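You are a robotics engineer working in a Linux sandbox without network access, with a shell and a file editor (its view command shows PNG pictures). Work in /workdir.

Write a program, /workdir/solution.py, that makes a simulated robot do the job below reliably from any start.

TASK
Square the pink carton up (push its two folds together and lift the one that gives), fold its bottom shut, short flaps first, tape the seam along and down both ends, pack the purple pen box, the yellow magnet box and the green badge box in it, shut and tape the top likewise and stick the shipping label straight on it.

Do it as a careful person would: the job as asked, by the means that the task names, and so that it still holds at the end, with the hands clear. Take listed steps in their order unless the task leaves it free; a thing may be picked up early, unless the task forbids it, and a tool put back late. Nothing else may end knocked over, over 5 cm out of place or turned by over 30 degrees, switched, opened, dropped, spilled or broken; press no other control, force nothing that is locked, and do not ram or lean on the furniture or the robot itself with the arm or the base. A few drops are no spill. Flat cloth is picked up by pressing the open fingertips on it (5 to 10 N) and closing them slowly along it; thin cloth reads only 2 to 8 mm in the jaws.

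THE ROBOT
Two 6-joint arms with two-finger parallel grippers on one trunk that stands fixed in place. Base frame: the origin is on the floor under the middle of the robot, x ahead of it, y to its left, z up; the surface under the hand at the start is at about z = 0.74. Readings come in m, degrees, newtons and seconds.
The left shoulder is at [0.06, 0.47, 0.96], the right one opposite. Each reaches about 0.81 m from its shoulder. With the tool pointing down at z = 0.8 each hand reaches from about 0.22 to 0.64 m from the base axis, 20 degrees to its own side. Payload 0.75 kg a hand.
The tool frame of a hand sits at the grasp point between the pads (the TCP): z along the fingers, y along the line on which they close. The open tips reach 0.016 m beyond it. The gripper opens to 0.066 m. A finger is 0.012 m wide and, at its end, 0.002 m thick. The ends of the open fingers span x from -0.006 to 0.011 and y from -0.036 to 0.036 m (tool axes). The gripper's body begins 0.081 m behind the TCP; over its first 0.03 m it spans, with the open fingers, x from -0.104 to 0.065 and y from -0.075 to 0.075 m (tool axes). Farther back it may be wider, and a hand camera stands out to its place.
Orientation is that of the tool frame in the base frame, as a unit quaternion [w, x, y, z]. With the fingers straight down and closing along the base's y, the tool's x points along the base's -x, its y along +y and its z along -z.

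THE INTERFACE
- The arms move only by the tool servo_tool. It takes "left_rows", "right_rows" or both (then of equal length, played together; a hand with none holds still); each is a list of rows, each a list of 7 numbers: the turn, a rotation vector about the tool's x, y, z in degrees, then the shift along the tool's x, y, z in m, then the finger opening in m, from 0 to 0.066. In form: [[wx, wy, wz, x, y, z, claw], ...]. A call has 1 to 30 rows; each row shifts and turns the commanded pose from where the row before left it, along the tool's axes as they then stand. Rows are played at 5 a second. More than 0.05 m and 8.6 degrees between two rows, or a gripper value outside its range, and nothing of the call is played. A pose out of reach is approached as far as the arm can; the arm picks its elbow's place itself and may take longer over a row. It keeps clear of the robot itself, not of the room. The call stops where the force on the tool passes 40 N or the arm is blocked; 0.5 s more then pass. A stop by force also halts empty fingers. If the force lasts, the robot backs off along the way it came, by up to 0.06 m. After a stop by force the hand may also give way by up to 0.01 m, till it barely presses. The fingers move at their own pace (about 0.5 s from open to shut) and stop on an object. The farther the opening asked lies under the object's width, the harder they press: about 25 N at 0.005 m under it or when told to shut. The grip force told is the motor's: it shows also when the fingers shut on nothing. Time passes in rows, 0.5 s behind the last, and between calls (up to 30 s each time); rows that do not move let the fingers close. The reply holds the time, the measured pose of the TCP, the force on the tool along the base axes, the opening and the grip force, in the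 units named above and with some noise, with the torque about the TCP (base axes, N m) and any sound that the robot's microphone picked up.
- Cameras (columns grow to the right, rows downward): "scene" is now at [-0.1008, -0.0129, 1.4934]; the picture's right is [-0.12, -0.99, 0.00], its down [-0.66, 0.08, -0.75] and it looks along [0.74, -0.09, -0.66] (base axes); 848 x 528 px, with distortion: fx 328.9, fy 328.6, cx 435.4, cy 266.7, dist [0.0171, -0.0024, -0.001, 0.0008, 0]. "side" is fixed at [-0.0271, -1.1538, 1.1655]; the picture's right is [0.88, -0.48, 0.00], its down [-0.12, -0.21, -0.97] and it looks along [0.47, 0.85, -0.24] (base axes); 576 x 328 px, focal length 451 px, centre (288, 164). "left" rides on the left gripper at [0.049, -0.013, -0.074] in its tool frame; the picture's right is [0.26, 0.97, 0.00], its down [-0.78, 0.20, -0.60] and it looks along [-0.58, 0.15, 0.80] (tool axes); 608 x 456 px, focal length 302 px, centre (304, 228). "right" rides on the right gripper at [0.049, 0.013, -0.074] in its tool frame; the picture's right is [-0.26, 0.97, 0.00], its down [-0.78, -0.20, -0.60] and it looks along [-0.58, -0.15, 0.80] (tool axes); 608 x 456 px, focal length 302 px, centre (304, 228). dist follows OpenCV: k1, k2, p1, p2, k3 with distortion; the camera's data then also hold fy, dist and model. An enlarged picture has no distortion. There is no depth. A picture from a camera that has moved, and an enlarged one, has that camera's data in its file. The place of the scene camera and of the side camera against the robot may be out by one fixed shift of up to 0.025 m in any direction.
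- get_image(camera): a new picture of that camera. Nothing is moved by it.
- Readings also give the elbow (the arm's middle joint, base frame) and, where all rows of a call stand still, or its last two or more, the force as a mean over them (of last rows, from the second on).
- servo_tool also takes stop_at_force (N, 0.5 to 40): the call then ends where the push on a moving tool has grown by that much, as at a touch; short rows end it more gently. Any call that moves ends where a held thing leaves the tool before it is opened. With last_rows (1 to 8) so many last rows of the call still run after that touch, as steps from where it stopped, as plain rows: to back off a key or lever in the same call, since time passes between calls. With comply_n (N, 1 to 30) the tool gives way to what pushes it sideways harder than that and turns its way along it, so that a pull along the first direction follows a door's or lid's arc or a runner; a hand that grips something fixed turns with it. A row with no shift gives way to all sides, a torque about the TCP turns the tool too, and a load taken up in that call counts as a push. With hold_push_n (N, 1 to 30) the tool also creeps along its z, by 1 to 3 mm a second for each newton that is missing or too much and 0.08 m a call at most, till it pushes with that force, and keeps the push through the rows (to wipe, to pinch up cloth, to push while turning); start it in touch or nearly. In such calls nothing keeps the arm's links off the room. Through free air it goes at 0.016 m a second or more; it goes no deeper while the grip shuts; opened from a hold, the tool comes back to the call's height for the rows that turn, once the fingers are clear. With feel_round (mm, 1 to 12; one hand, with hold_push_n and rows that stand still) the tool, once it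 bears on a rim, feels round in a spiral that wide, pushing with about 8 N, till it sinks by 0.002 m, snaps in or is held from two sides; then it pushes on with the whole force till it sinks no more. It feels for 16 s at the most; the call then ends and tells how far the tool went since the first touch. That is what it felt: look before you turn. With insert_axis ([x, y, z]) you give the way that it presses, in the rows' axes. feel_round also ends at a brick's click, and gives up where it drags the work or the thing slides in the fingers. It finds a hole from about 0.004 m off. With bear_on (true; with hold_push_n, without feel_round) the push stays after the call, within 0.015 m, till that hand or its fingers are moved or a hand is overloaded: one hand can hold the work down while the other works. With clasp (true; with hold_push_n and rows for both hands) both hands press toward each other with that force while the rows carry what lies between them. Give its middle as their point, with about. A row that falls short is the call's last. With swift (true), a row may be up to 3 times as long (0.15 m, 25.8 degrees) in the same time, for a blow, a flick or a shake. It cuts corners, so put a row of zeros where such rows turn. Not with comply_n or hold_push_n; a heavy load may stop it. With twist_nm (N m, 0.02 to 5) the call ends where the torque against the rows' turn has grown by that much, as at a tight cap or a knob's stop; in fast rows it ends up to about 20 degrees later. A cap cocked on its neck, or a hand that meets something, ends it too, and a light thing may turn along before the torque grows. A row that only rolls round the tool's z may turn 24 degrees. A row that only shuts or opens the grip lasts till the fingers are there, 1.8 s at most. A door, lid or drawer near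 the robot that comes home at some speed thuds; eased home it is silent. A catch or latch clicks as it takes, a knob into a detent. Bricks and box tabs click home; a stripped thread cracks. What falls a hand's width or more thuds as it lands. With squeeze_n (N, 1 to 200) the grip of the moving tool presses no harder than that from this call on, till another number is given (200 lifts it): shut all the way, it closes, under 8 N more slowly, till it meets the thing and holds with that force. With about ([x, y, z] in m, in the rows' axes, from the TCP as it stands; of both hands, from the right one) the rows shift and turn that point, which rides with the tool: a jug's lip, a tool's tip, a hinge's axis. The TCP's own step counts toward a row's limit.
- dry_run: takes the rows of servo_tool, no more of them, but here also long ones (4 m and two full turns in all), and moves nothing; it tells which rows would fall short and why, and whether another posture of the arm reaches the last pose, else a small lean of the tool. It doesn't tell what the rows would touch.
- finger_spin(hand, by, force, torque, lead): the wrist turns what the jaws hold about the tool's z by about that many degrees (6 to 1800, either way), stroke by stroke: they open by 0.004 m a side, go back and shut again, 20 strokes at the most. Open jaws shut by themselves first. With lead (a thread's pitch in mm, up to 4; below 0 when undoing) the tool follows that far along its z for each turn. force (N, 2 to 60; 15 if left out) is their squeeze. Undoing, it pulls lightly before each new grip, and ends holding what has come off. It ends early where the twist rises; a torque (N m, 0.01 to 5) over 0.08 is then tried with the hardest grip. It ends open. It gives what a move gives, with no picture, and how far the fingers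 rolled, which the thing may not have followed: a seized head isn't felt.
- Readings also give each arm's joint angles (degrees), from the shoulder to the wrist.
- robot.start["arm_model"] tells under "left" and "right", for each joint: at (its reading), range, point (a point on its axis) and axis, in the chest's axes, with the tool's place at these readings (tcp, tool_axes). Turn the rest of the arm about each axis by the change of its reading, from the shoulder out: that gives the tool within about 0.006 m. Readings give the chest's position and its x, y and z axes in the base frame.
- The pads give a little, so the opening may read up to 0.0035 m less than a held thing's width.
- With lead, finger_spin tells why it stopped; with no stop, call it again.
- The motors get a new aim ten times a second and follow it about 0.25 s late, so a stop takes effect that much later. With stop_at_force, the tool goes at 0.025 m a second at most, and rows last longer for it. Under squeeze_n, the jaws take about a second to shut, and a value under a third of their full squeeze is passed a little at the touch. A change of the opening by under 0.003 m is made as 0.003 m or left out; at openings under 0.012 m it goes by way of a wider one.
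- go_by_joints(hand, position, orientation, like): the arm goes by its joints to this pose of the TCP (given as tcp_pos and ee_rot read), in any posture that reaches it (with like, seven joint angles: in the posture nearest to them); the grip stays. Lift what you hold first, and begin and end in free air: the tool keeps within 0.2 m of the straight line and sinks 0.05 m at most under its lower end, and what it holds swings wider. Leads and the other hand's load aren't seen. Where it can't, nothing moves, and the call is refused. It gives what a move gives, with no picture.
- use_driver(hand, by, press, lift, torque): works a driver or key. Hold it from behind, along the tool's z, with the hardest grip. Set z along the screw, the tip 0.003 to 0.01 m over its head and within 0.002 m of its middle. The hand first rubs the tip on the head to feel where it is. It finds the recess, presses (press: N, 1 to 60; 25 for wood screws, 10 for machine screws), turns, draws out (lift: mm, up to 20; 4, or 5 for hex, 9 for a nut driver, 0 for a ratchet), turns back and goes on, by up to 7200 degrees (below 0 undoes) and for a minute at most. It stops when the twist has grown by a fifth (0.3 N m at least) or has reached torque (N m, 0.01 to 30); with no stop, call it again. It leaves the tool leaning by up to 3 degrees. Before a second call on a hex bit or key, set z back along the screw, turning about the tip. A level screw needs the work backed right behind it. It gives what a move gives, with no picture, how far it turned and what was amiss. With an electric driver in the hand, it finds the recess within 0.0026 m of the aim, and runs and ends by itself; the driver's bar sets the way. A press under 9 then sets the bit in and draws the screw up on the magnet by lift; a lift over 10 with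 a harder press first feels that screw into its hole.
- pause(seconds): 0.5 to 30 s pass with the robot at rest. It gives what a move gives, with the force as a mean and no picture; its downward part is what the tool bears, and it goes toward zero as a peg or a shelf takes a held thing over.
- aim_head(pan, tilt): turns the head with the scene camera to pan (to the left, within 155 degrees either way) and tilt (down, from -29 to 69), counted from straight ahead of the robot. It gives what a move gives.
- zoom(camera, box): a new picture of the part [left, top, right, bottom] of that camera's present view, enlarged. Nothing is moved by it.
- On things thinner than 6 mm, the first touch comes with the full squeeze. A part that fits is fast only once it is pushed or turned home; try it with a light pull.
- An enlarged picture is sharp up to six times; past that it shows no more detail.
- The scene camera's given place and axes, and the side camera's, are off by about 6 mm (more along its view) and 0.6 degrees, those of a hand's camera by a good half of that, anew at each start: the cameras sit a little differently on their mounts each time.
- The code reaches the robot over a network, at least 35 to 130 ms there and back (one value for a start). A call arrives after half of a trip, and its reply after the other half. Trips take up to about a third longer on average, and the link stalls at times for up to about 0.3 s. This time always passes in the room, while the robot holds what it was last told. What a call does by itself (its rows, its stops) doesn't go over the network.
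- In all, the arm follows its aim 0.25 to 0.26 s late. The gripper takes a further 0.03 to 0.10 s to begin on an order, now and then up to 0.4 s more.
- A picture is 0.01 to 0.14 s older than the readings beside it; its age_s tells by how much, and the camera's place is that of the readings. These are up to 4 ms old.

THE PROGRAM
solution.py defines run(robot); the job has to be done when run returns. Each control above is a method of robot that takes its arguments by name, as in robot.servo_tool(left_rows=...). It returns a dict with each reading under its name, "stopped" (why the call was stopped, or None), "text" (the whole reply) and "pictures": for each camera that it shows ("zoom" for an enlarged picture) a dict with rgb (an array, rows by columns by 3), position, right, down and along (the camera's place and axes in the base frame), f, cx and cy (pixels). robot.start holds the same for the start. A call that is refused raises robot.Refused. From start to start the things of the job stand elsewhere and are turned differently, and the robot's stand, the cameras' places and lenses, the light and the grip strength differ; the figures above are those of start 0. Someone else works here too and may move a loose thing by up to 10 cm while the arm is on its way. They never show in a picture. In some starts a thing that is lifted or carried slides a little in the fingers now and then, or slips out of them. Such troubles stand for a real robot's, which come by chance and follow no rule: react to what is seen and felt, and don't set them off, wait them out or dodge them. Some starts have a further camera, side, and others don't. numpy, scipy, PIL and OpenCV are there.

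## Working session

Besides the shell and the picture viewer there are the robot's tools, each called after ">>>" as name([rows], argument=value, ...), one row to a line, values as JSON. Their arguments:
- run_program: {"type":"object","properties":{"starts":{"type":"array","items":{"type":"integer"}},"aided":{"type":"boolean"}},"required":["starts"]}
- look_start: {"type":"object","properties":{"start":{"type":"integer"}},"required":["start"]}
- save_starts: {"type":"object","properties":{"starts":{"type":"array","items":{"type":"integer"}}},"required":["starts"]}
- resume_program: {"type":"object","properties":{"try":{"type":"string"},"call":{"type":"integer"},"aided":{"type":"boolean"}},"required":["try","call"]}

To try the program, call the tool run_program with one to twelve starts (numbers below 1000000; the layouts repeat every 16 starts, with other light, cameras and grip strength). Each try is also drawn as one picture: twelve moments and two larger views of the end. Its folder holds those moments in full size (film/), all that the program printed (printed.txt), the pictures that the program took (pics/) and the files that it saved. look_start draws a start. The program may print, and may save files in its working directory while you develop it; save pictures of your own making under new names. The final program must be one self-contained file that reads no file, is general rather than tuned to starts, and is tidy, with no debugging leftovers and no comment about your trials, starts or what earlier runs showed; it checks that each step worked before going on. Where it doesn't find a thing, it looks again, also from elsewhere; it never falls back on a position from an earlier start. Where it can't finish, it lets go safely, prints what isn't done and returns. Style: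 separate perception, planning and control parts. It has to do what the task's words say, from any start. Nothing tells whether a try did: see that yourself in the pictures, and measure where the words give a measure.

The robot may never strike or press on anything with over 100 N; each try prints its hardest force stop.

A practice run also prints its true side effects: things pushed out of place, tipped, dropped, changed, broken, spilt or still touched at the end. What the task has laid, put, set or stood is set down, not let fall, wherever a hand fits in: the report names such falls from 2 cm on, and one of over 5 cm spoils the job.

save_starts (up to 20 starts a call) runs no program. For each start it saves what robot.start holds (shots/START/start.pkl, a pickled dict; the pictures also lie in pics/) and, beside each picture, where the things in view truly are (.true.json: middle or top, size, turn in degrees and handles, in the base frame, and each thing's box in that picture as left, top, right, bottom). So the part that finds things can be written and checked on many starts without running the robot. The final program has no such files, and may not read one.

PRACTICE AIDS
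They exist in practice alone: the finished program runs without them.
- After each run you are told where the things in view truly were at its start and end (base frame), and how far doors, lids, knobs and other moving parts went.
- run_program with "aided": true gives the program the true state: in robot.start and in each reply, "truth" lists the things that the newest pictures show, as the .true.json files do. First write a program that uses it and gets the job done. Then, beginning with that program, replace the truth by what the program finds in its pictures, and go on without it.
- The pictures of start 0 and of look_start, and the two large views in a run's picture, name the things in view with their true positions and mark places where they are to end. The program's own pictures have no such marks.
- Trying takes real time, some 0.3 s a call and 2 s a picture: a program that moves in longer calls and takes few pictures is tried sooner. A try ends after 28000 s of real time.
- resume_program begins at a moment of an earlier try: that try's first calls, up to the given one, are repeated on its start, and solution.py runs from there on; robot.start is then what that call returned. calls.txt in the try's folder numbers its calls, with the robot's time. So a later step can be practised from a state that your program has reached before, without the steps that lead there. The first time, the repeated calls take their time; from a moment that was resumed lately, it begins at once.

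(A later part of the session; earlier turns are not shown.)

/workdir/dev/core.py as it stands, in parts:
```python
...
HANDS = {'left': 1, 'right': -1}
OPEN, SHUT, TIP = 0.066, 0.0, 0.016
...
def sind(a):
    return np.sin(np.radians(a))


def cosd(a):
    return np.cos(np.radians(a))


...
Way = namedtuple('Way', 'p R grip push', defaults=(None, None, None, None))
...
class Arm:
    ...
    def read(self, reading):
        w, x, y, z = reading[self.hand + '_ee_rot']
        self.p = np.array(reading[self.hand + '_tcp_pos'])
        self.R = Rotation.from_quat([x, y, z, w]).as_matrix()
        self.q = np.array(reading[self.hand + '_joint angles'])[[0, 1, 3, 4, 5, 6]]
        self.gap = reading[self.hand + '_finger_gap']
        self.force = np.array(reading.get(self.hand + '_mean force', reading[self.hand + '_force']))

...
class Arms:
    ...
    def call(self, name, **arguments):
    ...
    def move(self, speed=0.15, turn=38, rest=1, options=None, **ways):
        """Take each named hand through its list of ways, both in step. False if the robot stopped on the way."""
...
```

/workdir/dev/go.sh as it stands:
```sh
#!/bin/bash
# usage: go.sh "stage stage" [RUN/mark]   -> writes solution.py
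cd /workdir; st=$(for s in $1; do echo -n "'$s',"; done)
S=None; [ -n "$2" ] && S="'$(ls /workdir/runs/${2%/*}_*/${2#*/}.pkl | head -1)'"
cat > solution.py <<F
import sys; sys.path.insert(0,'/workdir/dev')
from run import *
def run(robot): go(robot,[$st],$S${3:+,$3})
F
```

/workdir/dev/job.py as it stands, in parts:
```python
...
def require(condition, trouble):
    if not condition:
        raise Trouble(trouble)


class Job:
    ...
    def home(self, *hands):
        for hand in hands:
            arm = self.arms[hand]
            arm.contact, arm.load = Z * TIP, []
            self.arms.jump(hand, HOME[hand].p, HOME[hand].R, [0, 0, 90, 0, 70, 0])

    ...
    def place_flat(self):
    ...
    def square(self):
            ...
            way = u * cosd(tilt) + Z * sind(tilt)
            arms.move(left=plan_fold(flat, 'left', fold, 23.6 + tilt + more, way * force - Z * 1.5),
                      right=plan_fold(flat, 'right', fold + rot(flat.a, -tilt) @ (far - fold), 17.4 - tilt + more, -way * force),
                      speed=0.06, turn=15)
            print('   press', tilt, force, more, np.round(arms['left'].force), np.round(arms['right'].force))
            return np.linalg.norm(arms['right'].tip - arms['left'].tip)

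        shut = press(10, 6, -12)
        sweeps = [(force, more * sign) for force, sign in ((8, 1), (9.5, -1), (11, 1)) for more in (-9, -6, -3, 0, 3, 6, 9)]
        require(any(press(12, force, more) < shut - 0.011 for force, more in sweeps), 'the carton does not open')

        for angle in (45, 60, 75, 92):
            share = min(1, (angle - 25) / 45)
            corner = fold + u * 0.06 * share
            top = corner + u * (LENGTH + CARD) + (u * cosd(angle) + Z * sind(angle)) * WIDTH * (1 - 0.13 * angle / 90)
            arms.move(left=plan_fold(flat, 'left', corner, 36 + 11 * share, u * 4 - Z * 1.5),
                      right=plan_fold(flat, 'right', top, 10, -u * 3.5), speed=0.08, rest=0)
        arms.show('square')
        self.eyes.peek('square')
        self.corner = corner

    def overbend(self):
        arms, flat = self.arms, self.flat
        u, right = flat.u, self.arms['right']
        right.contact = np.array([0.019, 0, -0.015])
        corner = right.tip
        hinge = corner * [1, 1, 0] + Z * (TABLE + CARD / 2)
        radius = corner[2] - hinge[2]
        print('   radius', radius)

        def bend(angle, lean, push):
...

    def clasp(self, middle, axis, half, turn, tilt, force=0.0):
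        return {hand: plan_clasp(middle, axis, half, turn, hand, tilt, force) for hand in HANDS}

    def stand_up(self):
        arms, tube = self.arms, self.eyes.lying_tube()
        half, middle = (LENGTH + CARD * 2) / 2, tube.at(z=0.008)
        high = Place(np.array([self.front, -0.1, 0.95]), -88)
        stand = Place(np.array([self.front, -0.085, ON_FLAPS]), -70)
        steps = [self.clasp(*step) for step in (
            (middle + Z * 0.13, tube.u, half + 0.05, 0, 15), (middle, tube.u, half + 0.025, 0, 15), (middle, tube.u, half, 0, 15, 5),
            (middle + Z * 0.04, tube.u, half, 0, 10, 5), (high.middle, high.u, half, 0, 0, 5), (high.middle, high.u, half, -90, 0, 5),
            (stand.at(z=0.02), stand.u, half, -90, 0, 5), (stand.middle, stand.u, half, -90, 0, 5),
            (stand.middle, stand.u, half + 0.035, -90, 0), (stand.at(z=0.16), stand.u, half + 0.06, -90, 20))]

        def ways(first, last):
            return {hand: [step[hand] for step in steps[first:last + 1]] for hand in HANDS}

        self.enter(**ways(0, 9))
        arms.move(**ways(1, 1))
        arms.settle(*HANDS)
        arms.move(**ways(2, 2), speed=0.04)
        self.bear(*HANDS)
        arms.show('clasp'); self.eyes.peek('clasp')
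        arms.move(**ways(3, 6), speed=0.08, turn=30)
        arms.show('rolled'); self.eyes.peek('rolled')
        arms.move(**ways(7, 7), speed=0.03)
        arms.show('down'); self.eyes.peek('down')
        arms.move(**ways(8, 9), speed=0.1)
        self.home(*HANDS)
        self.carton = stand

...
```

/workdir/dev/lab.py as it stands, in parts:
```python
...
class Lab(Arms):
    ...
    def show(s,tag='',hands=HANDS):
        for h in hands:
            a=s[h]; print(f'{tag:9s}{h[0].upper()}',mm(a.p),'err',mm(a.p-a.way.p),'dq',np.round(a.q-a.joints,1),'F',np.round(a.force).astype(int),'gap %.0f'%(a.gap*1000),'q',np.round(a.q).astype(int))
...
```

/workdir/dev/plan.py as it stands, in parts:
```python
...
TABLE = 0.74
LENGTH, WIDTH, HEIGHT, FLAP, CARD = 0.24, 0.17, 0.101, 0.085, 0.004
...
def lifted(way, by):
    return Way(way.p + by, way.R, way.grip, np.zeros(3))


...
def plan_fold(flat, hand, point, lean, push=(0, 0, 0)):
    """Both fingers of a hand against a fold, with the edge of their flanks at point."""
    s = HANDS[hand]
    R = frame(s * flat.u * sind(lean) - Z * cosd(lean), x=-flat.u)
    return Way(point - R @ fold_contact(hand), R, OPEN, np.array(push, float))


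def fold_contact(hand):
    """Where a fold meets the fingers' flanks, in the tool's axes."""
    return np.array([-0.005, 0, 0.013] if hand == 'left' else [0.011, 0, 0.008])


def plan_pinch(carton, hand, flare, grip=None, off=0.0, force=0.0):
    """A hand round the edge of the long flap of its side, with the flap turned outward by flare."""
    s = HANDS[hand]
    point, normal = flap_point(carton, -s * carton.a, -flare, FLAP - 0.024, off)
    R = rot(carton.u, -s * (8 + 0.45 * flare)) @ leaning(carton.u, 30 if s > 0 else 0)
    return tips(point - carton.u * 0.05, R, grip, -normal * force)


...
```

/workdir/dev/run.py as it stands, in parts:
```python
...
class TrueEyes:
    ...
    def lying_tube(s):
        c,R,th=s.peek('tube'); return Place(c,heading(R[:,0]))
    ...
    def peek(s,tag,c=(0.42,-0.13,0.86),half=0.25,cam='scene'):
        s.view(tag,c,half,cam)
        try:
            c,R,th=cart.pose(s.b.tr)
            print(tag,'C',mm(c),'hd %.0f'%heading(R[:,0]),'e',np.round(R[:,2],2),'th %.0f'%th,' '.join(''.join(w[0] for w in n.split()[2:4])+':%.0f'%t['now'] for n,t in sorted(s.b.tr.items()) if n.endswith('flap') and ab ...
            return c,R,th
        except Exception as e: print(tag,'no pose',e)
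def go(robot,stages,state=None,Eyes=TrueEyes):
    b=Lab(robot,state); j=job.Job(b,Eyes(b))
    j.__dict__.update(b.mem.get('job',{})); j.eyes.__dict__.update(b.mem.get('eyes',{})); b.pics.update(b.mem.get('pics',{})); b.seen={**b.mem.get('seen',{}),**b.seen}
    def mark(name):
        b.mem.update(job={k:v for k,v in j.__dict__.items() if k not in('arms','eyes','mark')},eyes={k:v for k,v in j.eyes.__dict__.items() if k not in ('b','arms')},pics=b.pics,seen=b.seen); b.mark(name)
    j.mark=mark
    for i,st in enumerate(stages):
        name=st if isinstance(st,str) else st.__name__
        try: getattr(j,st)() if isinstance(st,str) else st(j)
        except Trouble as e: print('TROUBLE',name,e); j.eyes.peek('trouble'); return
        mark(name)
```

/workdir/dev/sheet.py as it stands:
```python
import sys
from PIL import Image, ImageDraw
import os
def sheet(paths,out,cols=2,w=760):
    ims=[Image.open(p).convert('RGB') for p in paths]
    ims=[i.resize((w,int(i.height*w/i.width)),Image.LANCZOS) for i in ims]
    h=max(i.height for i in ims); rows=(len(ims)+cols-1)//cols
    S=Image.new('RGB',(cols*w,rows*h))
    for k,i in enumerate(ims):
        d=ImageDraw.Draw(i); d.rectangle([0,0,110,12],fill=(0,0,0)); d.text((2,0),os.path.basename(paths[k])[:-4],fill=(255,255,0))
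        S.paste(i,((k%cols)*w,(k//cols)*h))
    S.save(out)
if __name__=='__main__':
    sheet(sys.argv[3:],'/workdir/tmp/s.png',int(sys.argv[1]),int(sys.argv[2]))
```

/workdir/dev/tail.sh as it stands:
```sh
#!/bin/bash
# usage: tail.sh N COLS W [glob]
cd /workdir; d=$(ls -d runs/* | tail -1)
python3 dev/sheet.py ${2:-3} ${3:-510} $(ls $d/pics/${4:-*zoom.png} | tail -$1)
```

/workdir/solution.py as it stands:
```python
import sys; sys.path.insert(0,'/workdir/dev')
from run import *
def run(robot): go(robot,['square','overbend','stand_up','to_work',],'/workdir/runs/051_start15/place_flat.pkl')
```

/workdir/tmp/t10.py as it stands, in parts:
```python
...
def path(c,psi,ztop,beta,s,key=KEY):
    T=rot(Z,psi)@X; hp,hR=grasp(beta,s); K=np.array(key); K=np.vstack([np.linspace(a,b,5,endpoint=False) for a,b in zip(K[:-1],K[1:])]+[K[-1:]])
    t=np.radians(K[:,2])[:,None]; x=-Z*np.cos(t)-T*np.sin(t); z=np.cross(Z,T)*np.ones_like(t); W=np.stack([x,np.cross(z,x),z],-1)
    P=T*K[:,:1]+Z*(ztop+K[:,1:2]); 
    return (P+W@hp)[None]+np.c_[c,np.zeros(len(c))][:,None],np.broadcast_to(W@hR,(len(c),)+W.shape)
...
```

```bash
cd /workdir; head -42 runs/053_start15/printed.txt | cut -c1-170 | tail -36; dev/tail.sh 9 3 510
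```

```text
   press 10 6 -12 [-4. 14. 12.] [ -0. -12.  -0.]
   press 12 8 -9 [-8. 24. 15.] [ -0. -17.   1.]
   press 12 8 -6 [-11.  26.  17.] [  2. -16.   2.]
   press 12 8 -3 [-10.  22.  14.] [  4. -16.   2.]
   press 12 8 0 [-9. 25. 16.] [  3. -16.   2.]
   press 12 8 3 [-6. 19.  8.] [  2. -15.   2.]
   press 12 8 6 [-1. 10.  4.] [ 1. -6.  3.]
   STOP stopped in row 2 (left hand): the force on the tool passed its limit at 42 N (the readings are from after the stop); the commanded pose is now the mea
square   L [407 -37 758] err [-8 -6  9] dq [ 0.9 -1.1  0.8  0.7  0.1 -1. ] F [-1  8 -1] gap 66 q [  46   53   78   73   33 -105]
square   R [ 413 -294  898] err [-1  1  1] dq [ 0.  -0.3  0.3  0.4 -0.3 -0.9] F [-2 -7  1] gap 66 q [ 22  11 108  12  57 105]
square C [ 433 -160  867] hd -91 e [-1.    0.04  0.08] th 81 
MARK square call 72 t 101.2
   radius 0.17457973265028415
rolled   L [417 -30 757] err [2 2 8] dq [-0.3 -1.   0.7  0.7  0.1 -0.9] F [-2 12  0] gap 66 q [  45   54   78   73   33 -105]
rolled   R [ 416 -316  911] err [  4 -13   0] dq [-1.8 -0.2  0.5 -0.4 -0.1  0.2] F [ -1 -14   2] gap 66 q [ 34  20  95 -21  81 132]
105      R [ 402 -246  901] err [-11  11  -4] dq [ 1.7 -0.4  1.2  1.1 -1.1  0.1] F [-1 -2 -1] gap 66 q [ 42  26  88 -18  83 135]
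120      R [ 401 -203  885] err [-12  11  -3] dq [ 1.7 -0.4  1.   1.  -0.9  0. ] F [-2 -2 -1] gap 66 q [ 46  32  80 -17  85 138]
138      R [ 401 -162  851] err [-12  10  -2] dq [ 1.6 -0.4  1.   0.9 -1.  -0.1] F [-2 -5  0] gap 66 q [ 49  41  72 -16  86 141]
over C [ 431 -132  778] hd -93 e [-1.    0.05 -0.  ] th 23 
free C [ 431 -132  778] hd -93 e [-1.    0.05 -0.  ] th 23 
MARK overbend call 83 t 124.7
tube C [ 431 -132  778] hd -93 e [-1.    0.05 -0.  ] th 23 
   room left 13
   room right 14
   bear ('left', 'right') 18
   bear ('left', 'right') 17
   bear ('left', 'right') 12
clasp    L [413 -46 793] err [-23 -17   3] dq [ 2.6 -0.2 -0.1  0.2  0.3  0.1] F [-2  3  1] gap 50 q [  41   59   78  107   55 -138]
clasp    R [ 425 -241  788] err [-1 -6 -2] dq [-0.8  0.2  0.5 -0.5  0.  -0.4] F [ -9 -15   4] gap 50 q [   6   46  114   93   73 -160]
clasp C [ 432 -135  757] hd -92 e [-1.    0.04  0.  ] th 9 
rolled   L [347  40 898] err [-5 -7  2] dq [ 0.8  0.1 -0.7 -0.4 -0.2  0.5] F [1 0 1] gap 50 q [ 47  34 124 155  70 -81]
rolled   R [ 432 -196  896] err [-16  20   0] dq [ 3.1  0.1  0.3  0.   0.3 -0.5] F [-3 -1  1] gap 50 q [ 11  47  91  81  98 -49]
rolled C [ 430 -131  766] hd -93 e [-1.    0.06 -0.  ] th 15 
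down     L [347  40 879] err [-6 -7  3] dq [ 1.  -0.  -0.5  0.3  0.1  0. ] F [-1  2  3] gap 50 q [ 48  38 124 156  73 -82]
down     R [ 432 -196  877] err [-16  20   1] dq [ 3.1  0.   0.1 -0.2  0.5 -0.1] F [-3 -1  2] gap 50 q [ 11  50  90  81  98 -51]
down C [ 430 -131  766] hd -93 e [-1.    0.06 -0.  ] th 15 
```

View /workdir/tmp/s.png

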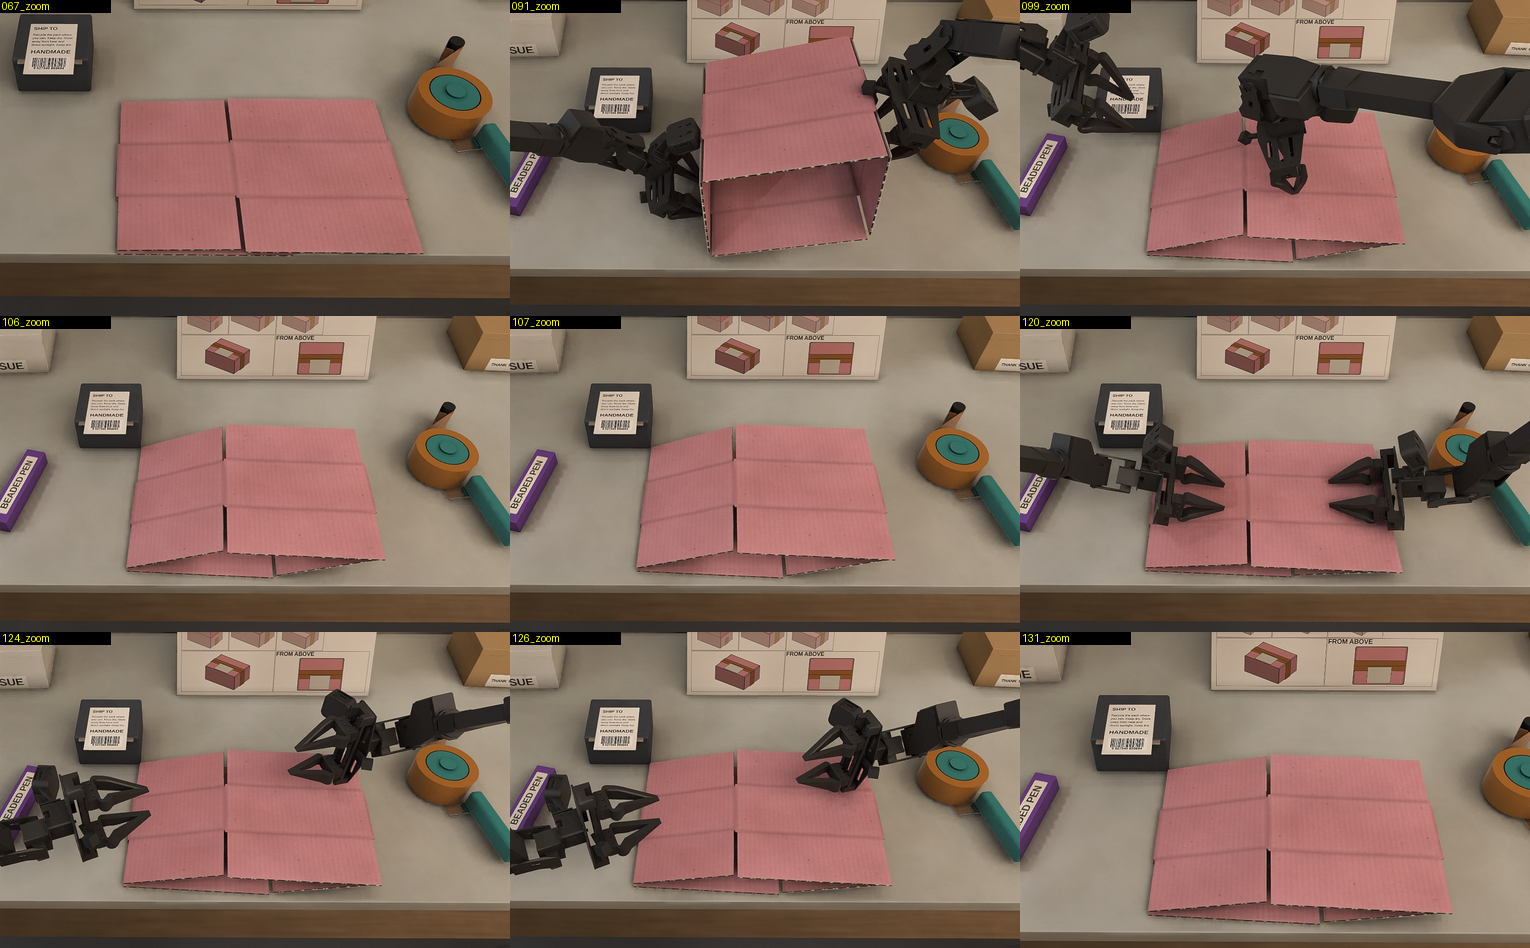

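```bash
cd /workdir; python3 - <<'E'
s=open('dev/plan.py').read()
s=s.replace("""    return Way(point - R @ fold_contact(hand), R, OPEN, np.array(push, float))
""","""    p = point - R @ fold_contact(hand)
    lowest = min((p + R @ [x, 0, TIP])[2] for x in (-0.005, 0.01))
    return Way(p + Z * max(0, TABLE - lowest), R, OPEN, np.array(push, float))
""")
open('dev/plan.py','w').write(s)
s=open('dev/job.py').read()
s=s.replace("""speed=0.08, rest=0)
        arms.show('square')
        self.eyes.peek('square')
""","""speed=0.08, rest=0)
            arms.show('square')
            self.eyes.peek('square')
""")
open('dev/job.py','w').write(s)
s=open('dev/run.py').read()
s=s.replace("""        except Trouble as e: print('TROUBLE',name,e); j.eyes.peek('trouble'); return""","""        except Trouble as e: print('TROUBLE',name,e); j.eyes.peek('trouble'); return
        except Exception as e:
            import traceback; print('CRASH',repr(e),[(f.name,f.lineno) for f in traceback.extract_tb(e.__traceback__)][-3:]); return""")
open('dev/run.py','w').write(s)
E
dev/go.sh "square overbend" 051/place_flat
```

```text
(no output)
```

>>> resume_program(try="051_start15", call=52, aided=true)

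```text
start 15: the program ran to its end; ended at 127 s after 36 calls; force stops 0; side effects: none; picture: runs/054_start15/film.png
truly, at the start (base frame, m): pink carton middle [0.47, -0.105, 0.742], turned -90.0 degrees; purple pen box middle [0.453, 0.189, 0.755], turned 16.0 degrees; pink carton inside top [0.425, -0.105, 0.828], turned -90.0 degrees; yellow magnet box middle [0.379, 0.06, 0.756], turned 91.0 degrees; green badge box middle [0.477, 0.059, 0.758], turned 7.0 degrees; shipping label middle [0.6, 0.12, 0.815], turned -90.0 degrees; pink carton back bottom flap middle [0.376, -0.275, 0.752], turned to 0.0 degrees (shut 90.0, open 0.0); pink carton front bottom flap middle [0.376, -0.105, 0.742], turned to 0.0 degrees (shut 90.0, open 0.0); pink carton left bottom flap middle [0.38, -0.07, 0.749], turned to 0.0 degrees (shut 90.0, open 0.0); pink carton back wall middle [0.47, -0.275, 0.752], turned to 178.0 degrees (shut 90.0, open 0.0); pink carton right bottom flap middle [0.38, -0.31, 0.745], turned to -0.0 degrees (shut 90.0, open 0.0); pink carton left wall middle [0.47, -0.07, 0.749], turned to 2.0 degrees (shut 90.0, open 0.0); pink carton right wall middle [0.47, -0.31, 0.745], turned to 2.0 degrees (shut 90.0, open 0.0); pink carton back top flap middle [0.564, -0.275, 0.752], turned to 0.0 degrees (shut 90.0, open 0.0); pink carton front top flap middle [0.564, -0.105, 0.742], turned to 0.0 degrees (shut 90.0, open 0.0); pink carton left top flap middle [0.56, -0.07, 0.749], turned to 0.0 degrees (shut 90.0, open 0.0)
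truly, at the end (base frame, m): pink carton middle [0.43, -0.043, 0.742], turned -91.0 degrees; purple pen box middle [0.463, 0.272, 0.755], turned -14.0 degrees; pink carton inside top [0.385, -0.042, 0.828], turned -91.0 degrees; yellow magnet box middle [0.462, 0.373, 0.756], turned 167.0 degrees; green badge box middle [0.382, 0.427, 0.758], turned -13.0 degrees; shipping label middle [0.6, 0.12, 0.815], turned -90.0 degrees; teal tape gun middle [0.494, -0.516, 0.769], turned 10.0 degrees; pink carton back bottom flap middle [0.333, -0.193, 0.821], turned to 0.6 degrees (shut 90.0, open 0.0); pink carton right bottom flap middle [0.336, -0.237, 0.78], turned to 0.7 degrees (shut 90.0, open 0.0); pink carton back wall middle [0.427, -0.195, 0.821], turned to 153.6 degrees (shut 90.0, open 0.0); pink carton right wall middle [0.426, -0.24, 0.78], turned to 26.4 degrees (shut 90.0, open 0.0); pink carton back top flap middle [0.521, -0.197, 0.821], turned to 0.2 degrees (shut 90.0, open 0.0); pink carton right top flap middle [0.516, -0.241, 0.78], turned to 0.2 degrees (shut 90.0, open 0.0)
truly, parts that move: pink carton back bottom flap turns from 90 (shut) to 0 (open) degrees: 0 at the start, 0 to 0.6 on the way, 0.6 at the end; pink carton front bottom flap turns from 90 (shut) to 0 (open) degrees: 0 at the start, 0 to 0.7 on the way, 0.3 at the end; pink carton left bottom flap turns from 90 (shut) to 0 (open) degrees: 0 at the start, 0 to 0.3 on the way, 0.3 at the end; pink carton back wall turns from 90 (shut) to 0 (open) degrees: 178 at the start, 90.9 to 178 on the way, 153.6 at the end; pink carton right bottom flap turns from 90 (shut) to 0 (open) degrees: -0 at the start, -0 to 4.5 on the way, 0.7 at the end; pink carton left wall turns from 90 (shut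) to 0 (open) degrees: 2 at the start, 2 to 89.1 on the way, 26.4 at the end; pink carton right wall turns from 90 (shut) to 0 (open) degrees: 2 at the start, 2 to 89.1 on the way, 26.4 at the end; pink carton back top flap turns from 90 (shut) to 0 (open) degrees: 0 at the start, 0 to 0.2 on the way, 0.2 at the end
0. -12.  -1.]
   press 12 8 -9 [-5. 19.  9.] [ -0. -16.   1.]
   press 12 8 -6 [-6. 18.  6.] [  2. -16.   2.]
   press 12 8 -3 [-5. 17.  4.] [  4. -16.   2.]
   press 12 8 0 [ 0. 14.  3.] [  3. -14.   1.]
   press 12 8 3 [ 1. 13. -2.] [  3. -13.   2.]
   press 12 8 6 [ 2. 13. -3.] [ -2. -14.   3.]
   press 12 8 9 [-0. 13. -0.] [ -0. -14.   4.]
   press 12 9.5 9 [ 1.  8. -2.] [-0. -8.  0.]
square   L [420  11 756] err [ 6 10 -3] dq [-1.  -0.2  0.8 -0.5 -0.2 -0.5] F [-6 16  7] gap 65 q [ 43  49  83  60  33 -96]
square   R [ 414 -382  864] err [ 0 -2  2] dq [-0.1 -0.1 -0.4 -0.3  0.6 -0.6] F [ 0 -8  3] gap 66 q [  9  12 115  12  52  91]
square C [ 428 -185  805] hd -91 e [-1.    0.02  0.  ] th 45 
square   L [429  -2 755] err [14 16 -3] dq [-1.7 -0.5  1.1 -0.9 -1.1 -0. ] F [-4 18  7] gap 65 q [  43   51   81   66   32 -100]
square   R [ 414 -364  887] err [1 1 2] dq [ 0.3 -0.  -0.6 -0.3  0.5 -0.1] F [ 0 -6  5] gap 66 q [ 12  10 113  12  56  95]
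square C [ 433 -184  819] hd -93 e [-1.    0.05 -0.  ] th 60 
square   L [433 -13 755] err [19 19 -3] dq [-2.2 -0.4  1.  -0.7 -1.1 -0.1] F [-4 16  7] gap 66 q [  43   53   79   70   32 -102]
square   R [ 417 -336  906] err [3 4 9] dq [ 0.3 -0.7 -1.1  0.2  0.8  0.6] F [-1 -6  9] gap 66 q [ 15   9 110  12  58 100]
square C [ 436 -176  829] hd -93 e [-1.    0.06 -0.  ] th 75 
square   L [409 -34 755] err [-5 -2 -3] dq [ 0.7 -0.1  0.7  0.4 -1.  -0.7] F [-4  8  1] gap 66 q [  46   53   78   72   32 -103]
square   R [ 409 -292  898] err [-4  4  0] dq [ 0.8 -0.2  0.2 -0.2  0.4 -0.1] F [-2 -7  2] gap 66 q [ 22  11 108  11  58 106]
square C [ 425 -158  866] hd -91 e [-1.    0.04  0.07] th 81 
MARK square call 77 t 103.8
   radius 0.1736201137184079
rolled   L [416 -28 756] err [ 1  3 -3] dq [-0.2 -0.   0.6  0.9 -0.6 -0.6] F [-3 15  2] gap 65 q [  45   53   78   72   33 -103]
rolled   R [ 413 -317  909] err [  5 -18  -1] dq [-2.2  0.4 -0.  -0.8  1.  -0.2] F [ -2 -17   3] gap 66 q [ 34  21  95 -21  82 132]
105      R [ 401 -245  899] err [-8  9 -5] dq [ 1.2  0.8 -0.3  1.   0.2 -0.2] F [-2 -3  0] gap 66 q [ 42  27  87 -18  84 136]
120      R [ 399 -203  882] err [-10  10  -5] dq [ 1.4  0.6 -0.1  0.9  0.3 -0.1] F [-3 -4  0] gap 66 q [ 46  33  80 -17  86 139]
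138      R [ 400 -160  848] err [-10  10  -5] dq [ 1.4  0.9 -0.8  1.   0.5 -0.2] F [-2 -3  0] gap 66 q [ 49  42  70 -16  88 141]
over C [ 428 -118  782] hd -91 e [-1.    0.02 -0.  ] th 27 
free C [ 428 -119  782] hd -91 e [-1.    0.02  0.  ] th 26 
MARK overbend call 88 t 127.2
```

```bash
cd /workdir; python3 - <<'E'
s=open('dev/plan.py').read()
a=s.index("def plan_pinch")
s=s[:a]+'''def plan_corner(flat, fold, angle, push):
    """The right hand's flanks over the corner that rises as the tube opens to angle from its left fold."""
    lean, up = np.interp(angle, (30, 92), (4, -25)), np.interp(angle, (30, 92), (0, 0.018))
    corner = fold + flat.u * (LENGTH + CARD) + (flat.u * cosd(angle) + Z * sind(angle)) * WIDTH
    way = plan_fold(flat, 'right', corner, lean, push)
    return way._replace(p=way.p - way.R @ [0.31 * up, 0, -up])


'''+s[a:]
open('dev/plan.py','w').write(s)
s=open('dev/job.py').read()
a=s.index("        for angle in (45, 60, 75, 92):"); b=s.index("    def clasp")
s=s[:a]+'''        for angle in (45, 60, 75, 92):
            share = min(1, (angle - 25) / 55)
            moved = fold + u * 0.06 * share
            arms.move(left=plan_fold(flat, 'left', moved, 38 + 9 * share, u * 5 - Z * 1.5),
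                      right=plan_corner(flat, moved, angle, -u * 3 - Z * angle / 30), speed=0.08, rest=0)
        arms.show('square')
        self.eyes.peek('square')
        left = arms['left'].way
        arms.move(left=[lifted(left, -u * 0.03), lifted(left, -u * 0.12 + Z * 0.2)], right=Way(push=-u * 3 - Z * 6))
        arms.move(right=[plan_corner(flat, moved, angle, -u * 3 - Z * 6) for angle in (105, 120, 130, 140)], speed=0.06)
        arms.show('over', ['right'])
        self.eyes.peek('over')
        arms.call('pause', seconds=4)
        arms.move(right=[lifted(plan_corner(flat, moved, angle, 0), (u + Z) * off)
                         for angle, off in ((130, 0.01), (115, 0.02), (100, 0.03), (85, 0.05))], speed=0.1)
        self.home(*HANDS)
        self.eyes.peek('free')

'''+s[b:]
s=s.replace("((8, 1), (9.5, -1), (11, 1)) for more in (-9, -6, -3, 0, 3, 6, 9)]","((9, 1), (10.5, -1), (12, 1)) for more in (-9, -6, -3, 0, 3, 6, 9)]")
open('dev/job.py','w').write(s)
E
dev/go.sh "square stand_up to_work" 051/place_flat
```

```text
(no output)
```

>>> resume_program(try="051_start15", call=52, aided=true)

```text
start 15: the program ran to its end; ended at 154 s after 47 calls; force stops 0; side effects: none; picture: runs/055_start15/film.png
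truly, at the start (base frame, m): pink carton middle [0.47, -0.105, 0.742], turned -90.0 degrees; purple pen box middle [0.453, 0.189, 0.755], turned 16.0 degrees; pink carton inside top [0.425, -0.105, 0.828], turned -90.0 degrees; yellow magnet box middle [0.379, 0.06, 0.756], turned 91.0 degrees; green badge box middle [0.477, 0.059, 0.758], turned 7.0 degrees; shipping label middle [0.6, 0.12, 0.815], turned -90.0 degrees; pink carton back bottom flap middle [0.376, -0.275, 0.752], turned to 0.0 degrees (shut 90.0, open 0.0); pink carton front bottom flap middle [0.376, -0.105, 0.742], turned to 0.0 degrees (shut 90.0, open 0.0); pink carton left bottom flap middle [0.38, -0.07, 0.749], turned to 0.0 degrees (shut 90.0, open 0.0); pink carton back wall middle [0.47, -0.275, 0.752], turned to 178.0 degrees (shut 90.0, open 0.0); pink carton right bottom flap middle [0.38, -0.31, 0.745], turned to -0.0 degrees (shut 90.0, open 0.0); pink carton left wall middle [0.47, -0.07, 0.749], turned to 2.0 degrees (shut 90.0, open 0.0); pink carton right wall middle [0.47, -0.31, 0.745], turned to 2.0 degrees (shut 90.0, open 0.0); pink carton back top flap middle [0.564, -0.275, 0.752], turned to 0.0 degrees (shut 90.0, open 0.0); pink carton front top flap middle [0.564, -0.105, 0.742], turned to 0.0 degrees (shut 90.0, open 0.0); pink carton left top flap middle [0.56, -0.07, 0.749], turned to 0.0 degrees (shut 90.0, open 0.0)
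truly, at the end (base frame, m): pink carton middle [0.41, 0.137, 0.742], turned -89.0 degrees; purple pen box middle [0.472, 0.281, 0.755], turned -5.0 degrees; pink carton inside top [0.365, 0.136, 0.828], turned -89.0 degrees; yellow magnet box middle [0.462, 0.373, 0.756], turned 167.0 degrees; green badge box middle [0.382, 0.427, 0.758], turned -13.0 degrees; shipping label middle [0.6, 0.12, 0.815], turned -90.0 degrees; teal tape gun middle [0.494, -0.516, 0.769], turned 10.0 degrees; pink carton left bottom flap middle [0.319, 0.174, 0.767], turned to 0.0 degrees (shut 90.0, open 0.0); pink carton left wall middle [0.409, 0.175, 0.767], turned to 14.4 degrees (shut 90.0, open 0.0)
truly, parts that move: pink carton back bottom flap turns from 90 (shut) to 0 (open) degrees: 0 at the start, 0 to 0.1 on the way, 0.1 at the end; pink carton front bottom flap turns from 90 (shut) to 0 (open) degrees: 0 at the start, 0 to 0.3 on the way, 0.2 at the end; pink carton left bottom flap turns from 90 (shut) to 0 (open) degrees: 0 at the start, 0 to 0 on the way, 0 at the end; pink carton back wall turns from 90 (shut) to 0 (open) degrees: 178 at the start, 85.6 to 178 on the way, 165.6 at the end; pink carton right bottom flap turns from 90 (shut) to 0 (open) degrees: -0 at the start, -0 to 2 on the way, 0.7 at the end; pink carton left wall turns from 90 (shut) to 0 (open) degrees: 2 at the start, 2 to 94.4 on the way, 14.4 at the end; pink carton right wall turns from 90 (shut) to 0 (open) degrees: 2 at the start, 2 to 94.4 on the way, 14.4 at the end; pink carton back top flap turns from 90 (shut) to 0 (open) degrees: 0 at the start, 0 to 0.1 on the way, 0.1 at the end
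 48  51  69   8  53 -46]
down     R [ 409 -429  756] err [-4  0 -1] dq [-0.1  0.   0.4  0.3  0.1 -0.4] F [ 0 -1  4] gap 66 q [  1  26 120  18  35  76]
in       L [405  20 756] err [-10  -3  -1] dq [ 1.  -0.2  0.6 -0.2  0.2  0. ] F [-8 18  7] gap 65 q [ 50  53  64   8  56 -45]
in       R [ 409 -409  755] err [-4  2 -1] dq [ 0.3  0.   0.3 -0.2  0.3 -0.3] F [ -3 -11   0] gap 66 q [  4  26 120  18  35  79]
   press 10 6 -12 [-3. 12.  8.] [ -0. -12.  -1.]
   press 12 9 -9 [-6. 21. 10.] [ -0. -17.   1.]
   press 12 9 -6 [-4. 19.  8.] [  2. -17.   2.]
   press 12 9 -3 [-4. 19.  7.] [  3. -17.   2.]
   press 12 9 0 [ 1.  8. -2.] [ 2. -8.  1.]
square   L [430 -16 755] err [16 16 -3] dq [-1.9 -0.1  0.6 -0.7 -0.7 -0.2] F [-4 16  4] gap 66 q [  43   53   78   70   33 -103]
square   R [ 420 -301  927] err [ 7  1 15] dq [-0.  -1.3 -1.2 -1.   0.5  0.8] F [ 2 -4 17] gap 66 q [ 36  20  93 -21  81 133]
square C [ 431 -159  833] hd -93 e [-1.    0.05  0.01] th 92 
over     R [ 403 -167  847] err [-11  10  -4] dq [ 1.4  0.5 -0.2  1.1  0.1  0. ] F [-2 -4  0] gap 66 q [ 48  41  72 -16  86 141]
over C [409  35 787] hd -87 e [-1.   -0.05  0.  ] th 31 
free C [410  36 788] hd -86 e [-1.   -0.06  0.  ] th 31 
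MARK square call 78 t 118.3
tube C [410  36 788] hd -86 e [-1.   -0.06  0.  ] th 31 
   room left 23
   room right 19
   bear ('left', 'right') 13
   bear ('left', 'right') 12
   bear ('left', 'right') 12
clasp    L [396 128 802] err [ -7 -12   2] dq [ 1.8 -0.2 -0.6 -0.2  0.4  0.6] F [-2  1  3] gap 50 q [ 24  44 114 -71 -66  21]
clasp    R [401 -53 803] err [-15  14   3] dq [ 2.2 -0.2 -0.2 -0.1  0.4 -0.1] F [-2 -2  2] gap 50 q [  32   50   99  105   64 -149]
clasp C [411  54 765] hd -89 e [-1.   -0.02 -0.  ] th 14 
rolled   L [348  42 900] err [-5 -4  4] dq [ 0.7 -0.3 -0.2 -0.1  0.  -0.1] F [1 0 0] gap 50 q [ 47  34 125 -25 -71  99]
rolled   R [ 433 -199  897] err [-15  17   0] dq [ 2.7 -0.   0.2 -0.5  0.5 -0.1] F [-3 -1  1] gap 50 q [ 11  47  91  81  98 -49]
rolled C [411  55 765] hd -89 e [-1.   -0.01 -0.  ] th 14 
down     L [348  41 880] err [-4 -5  4] dq [ 0.7 -0.1 -0.4 -0.3 -0.  -0.1] F [-1  1  1] gap 50 q [ 47  38 124 -25 -73  98]
down     R [ 433 -199  878] err [-15  17   2] dq [ 2.7 -0.2 -0.  -0.6  0.6  0.5] F [-3 -1  2] gap 50 q [ 11  50  90  80  98 -50]
down C [411  55 765] hd -89 e [-1.   -0.01 -0.  ] th 14 
MARK stand_up call 98 t 154.2
carton C [410  55 765] hd -89 e [-1.   -0.01 -0.01] th 14 
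CRASH KeyError('left') [('go', 55), ('to_work', 213), ('carry', 193)]
```

```bash
cd /workdir; cat > dev/pr.sh <<'E'
#!/bin/bash
# what the reply cut off
d=$(ls -d /workdir/runs/* | tail -1); n=$(wc -c < $d/printed.txt); head -c $((n>2000 ? n-1950 : 0)) $d/printed.txt | grep -v "${1:-^zzz}" | cut -c1-150
E
chmod +x dev/pr.sh; dev/pr.sh
```

```text
   room left 19
   room right 31
down     L [417  41 757] err [2 0 0] dq [-0.   0.2 -0.3 -0.5 -0.3  0.7] F [0 1 2] gap 66 q [ 48  51  69   8  53 -46]
down     R [ 409 -429  756] err [-4  0 -1] dq [-0.1  0.   0.4  0.3  0.1 -0.4] F [ 0 -1  4] gap 66 q [  1  26 120  18  35  76]
in       L [405  20 756] err [-10  -3  -1] dq [ 1.  -0.2  0.6 -0.2  0.2  0. ] F [-8 18  7] gap 65 q [ 50  53  64   8  56 -45]
in       R [ 409 -409  755] err [-4  2 -1] dq [ 0.3  0.   0.3 -0.2  0.3 -0.3] F [ -3 -11   0] gap 66 q [  4  26 120  18  35  79]
   press 10 6 -12 [-3. 12.  8.] [ -0. -12.  -1.]
   press 12 9 -9 [-6. 21. 10.] [ -0. -17.   1.]
   press 12 9 -6 [-4. 19.  8.] [  2. -17.   2.]
```

```bash
cd /workdir; grep -n "" runs/055_start15/calls.txt | sed -n 60,80p | cut -c1-110; python3 dev/sheet.py 3 510 $(ls runs/055_start15/pics/*zoom.png | head -4 | tail -3)
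```

```text
60:60 87.8 s servo_tool
61:61 90.0 s servo_tool
62:62 91.3 s servo_tool
63:63 92.2 s servo_tool
64:64 93.2 s servo_tool
65:65 94.2 s servo_tool
66:66 95.7 s servo_tool
67:67 96.7 s servo_tool
68:68 97.8 s servo_tool
69:69 99.0 s servo_tool
70:70 99.1 s zoom
71:71 102.1 s servo_tool
72:72 105.8 s servo_tool
73:73 105.8 s zoom
74:74 110.5 s pause
75:75 114.1 s servo_tool
76:76 116.0 s go_by_joints
77:77 118.3 s go_by_joints
78:78 118.4 s zoom
79:79 118.5 s zoom
80:80 122.5 s go_by_joints
```

View /workdir/tmp/s.png

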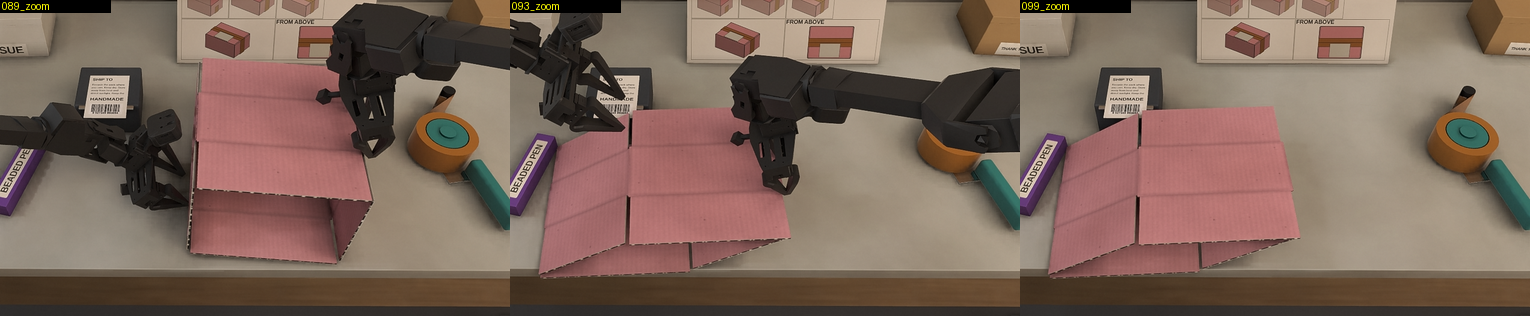

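```bash
cd /workdir; python3 - <<'E'
s=open('dev/job.py').read()
s=s.replace("""        self.eyes.peek('square')
        left = arms['left'].way
""","""        self.eyes.peek('square')
        self.moved = moved

    def overbend(self):
        arms, flat, moved, u = self.arms, self.flat, self.moved, self.flat.u
        left = arms['left'].way
""")
open('dev/job.py','w').write(s)
E
cat > solution.py <<'E'
import sys; sys.path.insert(0,'/workdir/dev')
from run import *
def ob(j):
    arms, flat, moved, u = j.arms, j.flat, j.moved, j.flat.u
    def see(t): arms.show(t,['right']); j.eyes.peek(t)
    left = arms['left'].way
    arms.move(left=lifted(left, -u * 0.03)); see('off')
    arms.move(left=lifted(left, -u * 0.12 + Z * 0.2)); see('away')
    for a in (97,102,107,112,120,130):
        arms.move(right=plan_corner(flat, moved, a, -u * 3 - Z * 3), speed=0.06); see(str(a))
def run(robot): go(robot,['square',ob],'/workdir/runs/051_start15/place_flat.pkl')
E
sed -i "s/^            print('   press'.*//; /arms.show('down')$/d; /arms.show('in')$/d" dev/job.py
```

```text
(no output)
```

>>> resume_program(try="051_start15", call=52, aided=true)

```text
start 15: the program ran to its end; ended at 111 s after 34 calls; force stops 0; side effects: order carton right is still touched; order carton right bottom is still touched; picture: runs/056_start15/film.png
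truly, at the start (base frame, m): pink carton middle [0.47, -0.105, 0.742], turned -90.0 degrees; purple pen box middle [0.453, 0.189, 0.755], turned 16.0 degrees; pink carton inside top [0.425, -0.105, 0.828], turned -90.0 degrees; yellow magnet box middle [0.379, 0.06, 0.756], turned 91.0 degrees; green badge box middle [0.477, 0.059, 0.758], turned 7.0 degrees; shipping label middle [0.6, 0.12, 0.815], turned -90.0 degrees; pink carton back bottom flap middle [0.376, -0.275, 0.752], turned to 0.0 degrees (shut 90.0, open 0.0); pink carton front bottom flap middle [0.376, -0.105, 0.742], turned to 0.0 degrees (shut 90.0, open 0.0); pink carton left bottom flap middle [0.38, -0.07, 0.749], turned to 0.0 degrees (shut 90.0, open 0.0); pink carton back wall middle [0.47, -0.275, 0.752], turned to 178.0 degrees (shut 90.0, open 0.0); pink carton right bottom flap middle [0.38, -0.31, 0.745], turned to -0.0 degrees (shut 90.0, open 0.0); pink carton left wall middle [0.47, -0.07, 0.749], turned to 2.0 degrees (shut 90.0, open 0.0); pink carton right wall middle [0.47, -0.31, 0.745], turned to 2.0 degrees (shut 90.0, open 0.0); pink carton back top flap middle [0.564, -0.275, 0.752], turned to 0.0 degrees (shut 90.0, open 0.0); pink carton front top flap middle [0.564, -0.105, 0.742], turned to 0.0 degrees (shut 90.0, open 0.0); pink carton left top flap middle [0.56, -0.07, 0.749], turned to 0.0 degrees (shut 90.0, open 0.0)
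truly, at the end (base frame, m): pink carton middle [0.415, -0.123, 0.742], turned -90.0 degrees; purple pen box middle [0.463, 0.272, 0.755], turned -14.0 degrees; pink carton inside top [0.37, -0.123, 0.828], turned -90.0 degrees; yellow magnet box middle [0.462, 0.373, 0.756], turned 167.0 degrees; green badge box middle [0.382, 0.427, 0.758], turned -13.0 degrees; shipping label middle [0.6, 0.12, 0.815], turned -90.0 degrees; pink carton right wall middle [0.415, -0.2, 0.817], turned to 121.6 degrees (shut 90.0, open 0.0); pink carton right bottom flap middle [0.325, -0.2, 0.817], turned to -0.0 degrees (shut 90.0, open 0.0); pink carton right top flap middle [0.505, -0.2, 0.817], turned to -0.0 degrees (shut 90.0, open 0.0); pink carton back wall middle [0.414, -0.034, 0.89], turned to 58.4 degrees (shut 90.0, open 0.0); pink carton left wall middle [0.414, 0.043, 0.815], turned to 121.6 degrees (shut 90.0, open 0.0); pink carton front bottom flap middle [0.321, -0.123, 0.743], turned to 1.2 degrees (shut 90.0, open 0.0); pink carton back top flap middle [0.508, -0.034, 0.89], turned to 0.0 degrees (shut 90.0, open 0.0); pink carton left top flap middle [0.504, 0.043, 0.815], turned to 0.0 degrees (shut 90.0, open 0.0); pink carton back bottom flap middle [0.321, -0.034, 0.89], turned to 0.0 degrees (shut 90.0, open 0.0); pink carton left bottom flap middle [0.324, 0.043, 0.815], turned to 0.0 degrees (shut 90.0, open 0.0)
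truly, parts that move: pink carton back bottom flap turns from 90 (shut) to 0 (open) degrees: 0 at the start, 0 to 0 on the way, 0 at the end; pink carton front bottom flap turns from 90 (shut) to 0 (open) degrees: 0 at the start, 0 to 1.9 on the way, 1.2 at the end; pink carton left bottom flap turns from 90 (shut) to 0 (open) degrees: 0 at the start, 0 to 0 on the way, 0 at the end; pink carton back wall turns from 90 (shut) to 0 (open) degrees: 178 at the start, 58.4 to 178 on the way, 58.4 at the end; pink carton right bottom flap turns from 90 (shut) to 0 (open) degrees: -0 at the start, -0 to -0 on the way, -0 at the end; pink carton left wall turns from 90 (shut) to 0 (open) degrees: 2 at the start, 2 to 121.6 on the way, 121.6 at the end; pink carton right wall turns from 90 (shut) to 0 (open) degrees: 2 at the start, 2 to 121.6 on the way, 121.6 at the end; pink carton back top flap turns from 90 (shut) to 0 (open) degrees: 0 at the start, 0 to 0 on the way, 0 at the end
   room left 19
   room right 31
square   L [431 -16 755] err [16 16 -3] dq [-1.9 -0.1  0.4 -1.2 -0.5 -0. ] F [-4 18  6] gap 66 q [  43   53   78   70   33 -102]
square   R [ 420 -301  927] err [ 7  1 16] dq [ 0.1 -1.5 -1.  -1.1  0.3  1.1] F [ 2 -4 17] gap 66 q [ 36  19  93 -21  81 133]
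square C [ 433 -161  832] hd -94 e [-1.    0.07 -0.  ] th 87 
MARK square call 70 t 98.7
off      R [ 417 -297  928] err [ 3  5 16] dq [ 0.7 -1.4 -1.1 -0.9  0.7  0.5] F [ 2 -4 20] gap 66 q [ 36  19  93 -21  82 132]
off C [ 427 -158  829] hd -92 e [-1.    0.03 -0.02] th 86 
away     R [ 417 -297  928] err [ 3  5 16] dq [ 0.7 -1.4 -1.1 -0.9  0.7  0.5] F [ 1 -4 20] gap 66 q [ 36  19  93 -21  82 132]
away C [ 427 -158  829] hd -92 e [-1.    0.03 -0.02] th 86 
97       R [ 416 -280  928] err [ 3  7 17] dq [ 0.8 -1.7 -0.9 -0.8  0.3  0.6] F [ 2 -3 20] gap 66 q [ 38  21  91 -21  82 134]
97 C [ 426 -150  830] hd -92 e [-1.    0.03 -0.03] th 92 
102      R [ 417 -260  926] err [ 4 12 18] dq [ 1.2 -1.3 -2.  -0.2  0.5  0.4] F [ 2  0 20] gap 66 q [ 40  23  87 -20  84 134]
102 C [ 426 -139  829] hd -91 e [-1.    0.02 -0.03] th 99 
107      R [ 416 -243  923] err [ 2 15 19] dq [ 1.6 -1.7 -1.5 -0.4 -0.1  0.7] F [ 3  2 19] gap 66 q [ 42  24  86 -19  84 136]
107 C [ 424 -130  827] hd -91 e [-1.    0.02 -0.03] th 104 
112      R [ 408 -227  902] err [-6 18  3] dq [ 2.1  0.2 -1.2  0.6  0.2  0.4] F [0 1 2] gap 66 q [ 43  28  83 -18  85 136]
112 C [ 417 -127  819] hd -91 e [-1.    0.01 -0.  ] th 117 
120      R [ 405 -213  888] err [-8 10 -1] dq [ 1.5  0.2 -0.1  0.5  0.1  0.2] F [-3 -4  0] gap 66 q [ 45  32  81 -17  86 138]
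120 C [ 416 -113  816] hd -90 e [-1.  0. -0.] th 121 
130      R [ 403 -188  870] err [-11  11  -2] dq [1.7 0.2 0.1 0.6 0.  0.4] F [-3 -3  0] gap 66 q [ 47  36  76 -17  86 140]
130 C [415 -78 816] hd -90 e [-1. -0. -0.] th 122 
MARK ob call 86 t 111.0
```

```bash
cd /workdir; python3 - <<'E'
s=open('dev/plan.py').read()
s=s.replace("lean, up = np.interp(angle, (30, 92), (4, -25)), np.interp(angle, (30, 92), (0, 0.018))","lean, up = np.interp(angle, (30, 75, 92), (4, -18, -38)), np.interp(angle, (30, 92), (0, 0.012))")
s=s.replace("+ Z * sind(angle)) * WIDTH\n","+ Z * sind(angle)) * (WIDTH + CARD)\n")
open('dev/plan.py','w').write(s)
s=open('dev/job.py').read()
a=s.index("        self.moved = moved"); b=s.index("        arms.call('pause', seconds=4)")
s=s[:a]+'''        self.moved = moved + u * ((arms['left'].tip - moved) @ u)

    def overbend(self):
        arms, flat, moved, u = self.arms, self.flat, self.moved, self.flat.u
        arms.move(right=plan_corner(flat, moved, 94, -u * 2 - Z * 7), speed=0.06)
        arms.show('92'); self.eyes.peek('92')
        left = arms['left'].way
        arms.move(left=[lifted(left, -u * 0.04), lifted(left, -u * 0.12 + Z * 0.2)])
        arms.move(right=plan_corner(flat, moved, 106, -u * 1 - Z * 9), speed=0.05)
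        arms.show('106', ['right']); self.eyes.peek('106')
        arms.move(right=[plan_corner(flat, moved + u * 0.01, angle, -Z * 8) for angle in (120, 130, 138)], speed=0.06)
        arms.show('over', ['right'])
        self.eyes.peek('over')
'''+s[b:]
s=s.replace("""        arms.show('square')
        self.eyes.peek('square')
""","")
s=s.replace("""        arms.show('rolled'); self.eyes.peek('rolled')
""","")
s=s.replace("""        arms, tube = self.arms, self.eyes.lying_tube()
""","""        arms, tube = self.arms, self.eyes.lying_tube()
        require(tube.middle[2] > 0.815, 'the tube is not square')
""")
open('dev/job.py','w').write(s)
E
dev/go.sh "square overbend stand_up to_work" 051/place_flat
```

```text
(no output)
```

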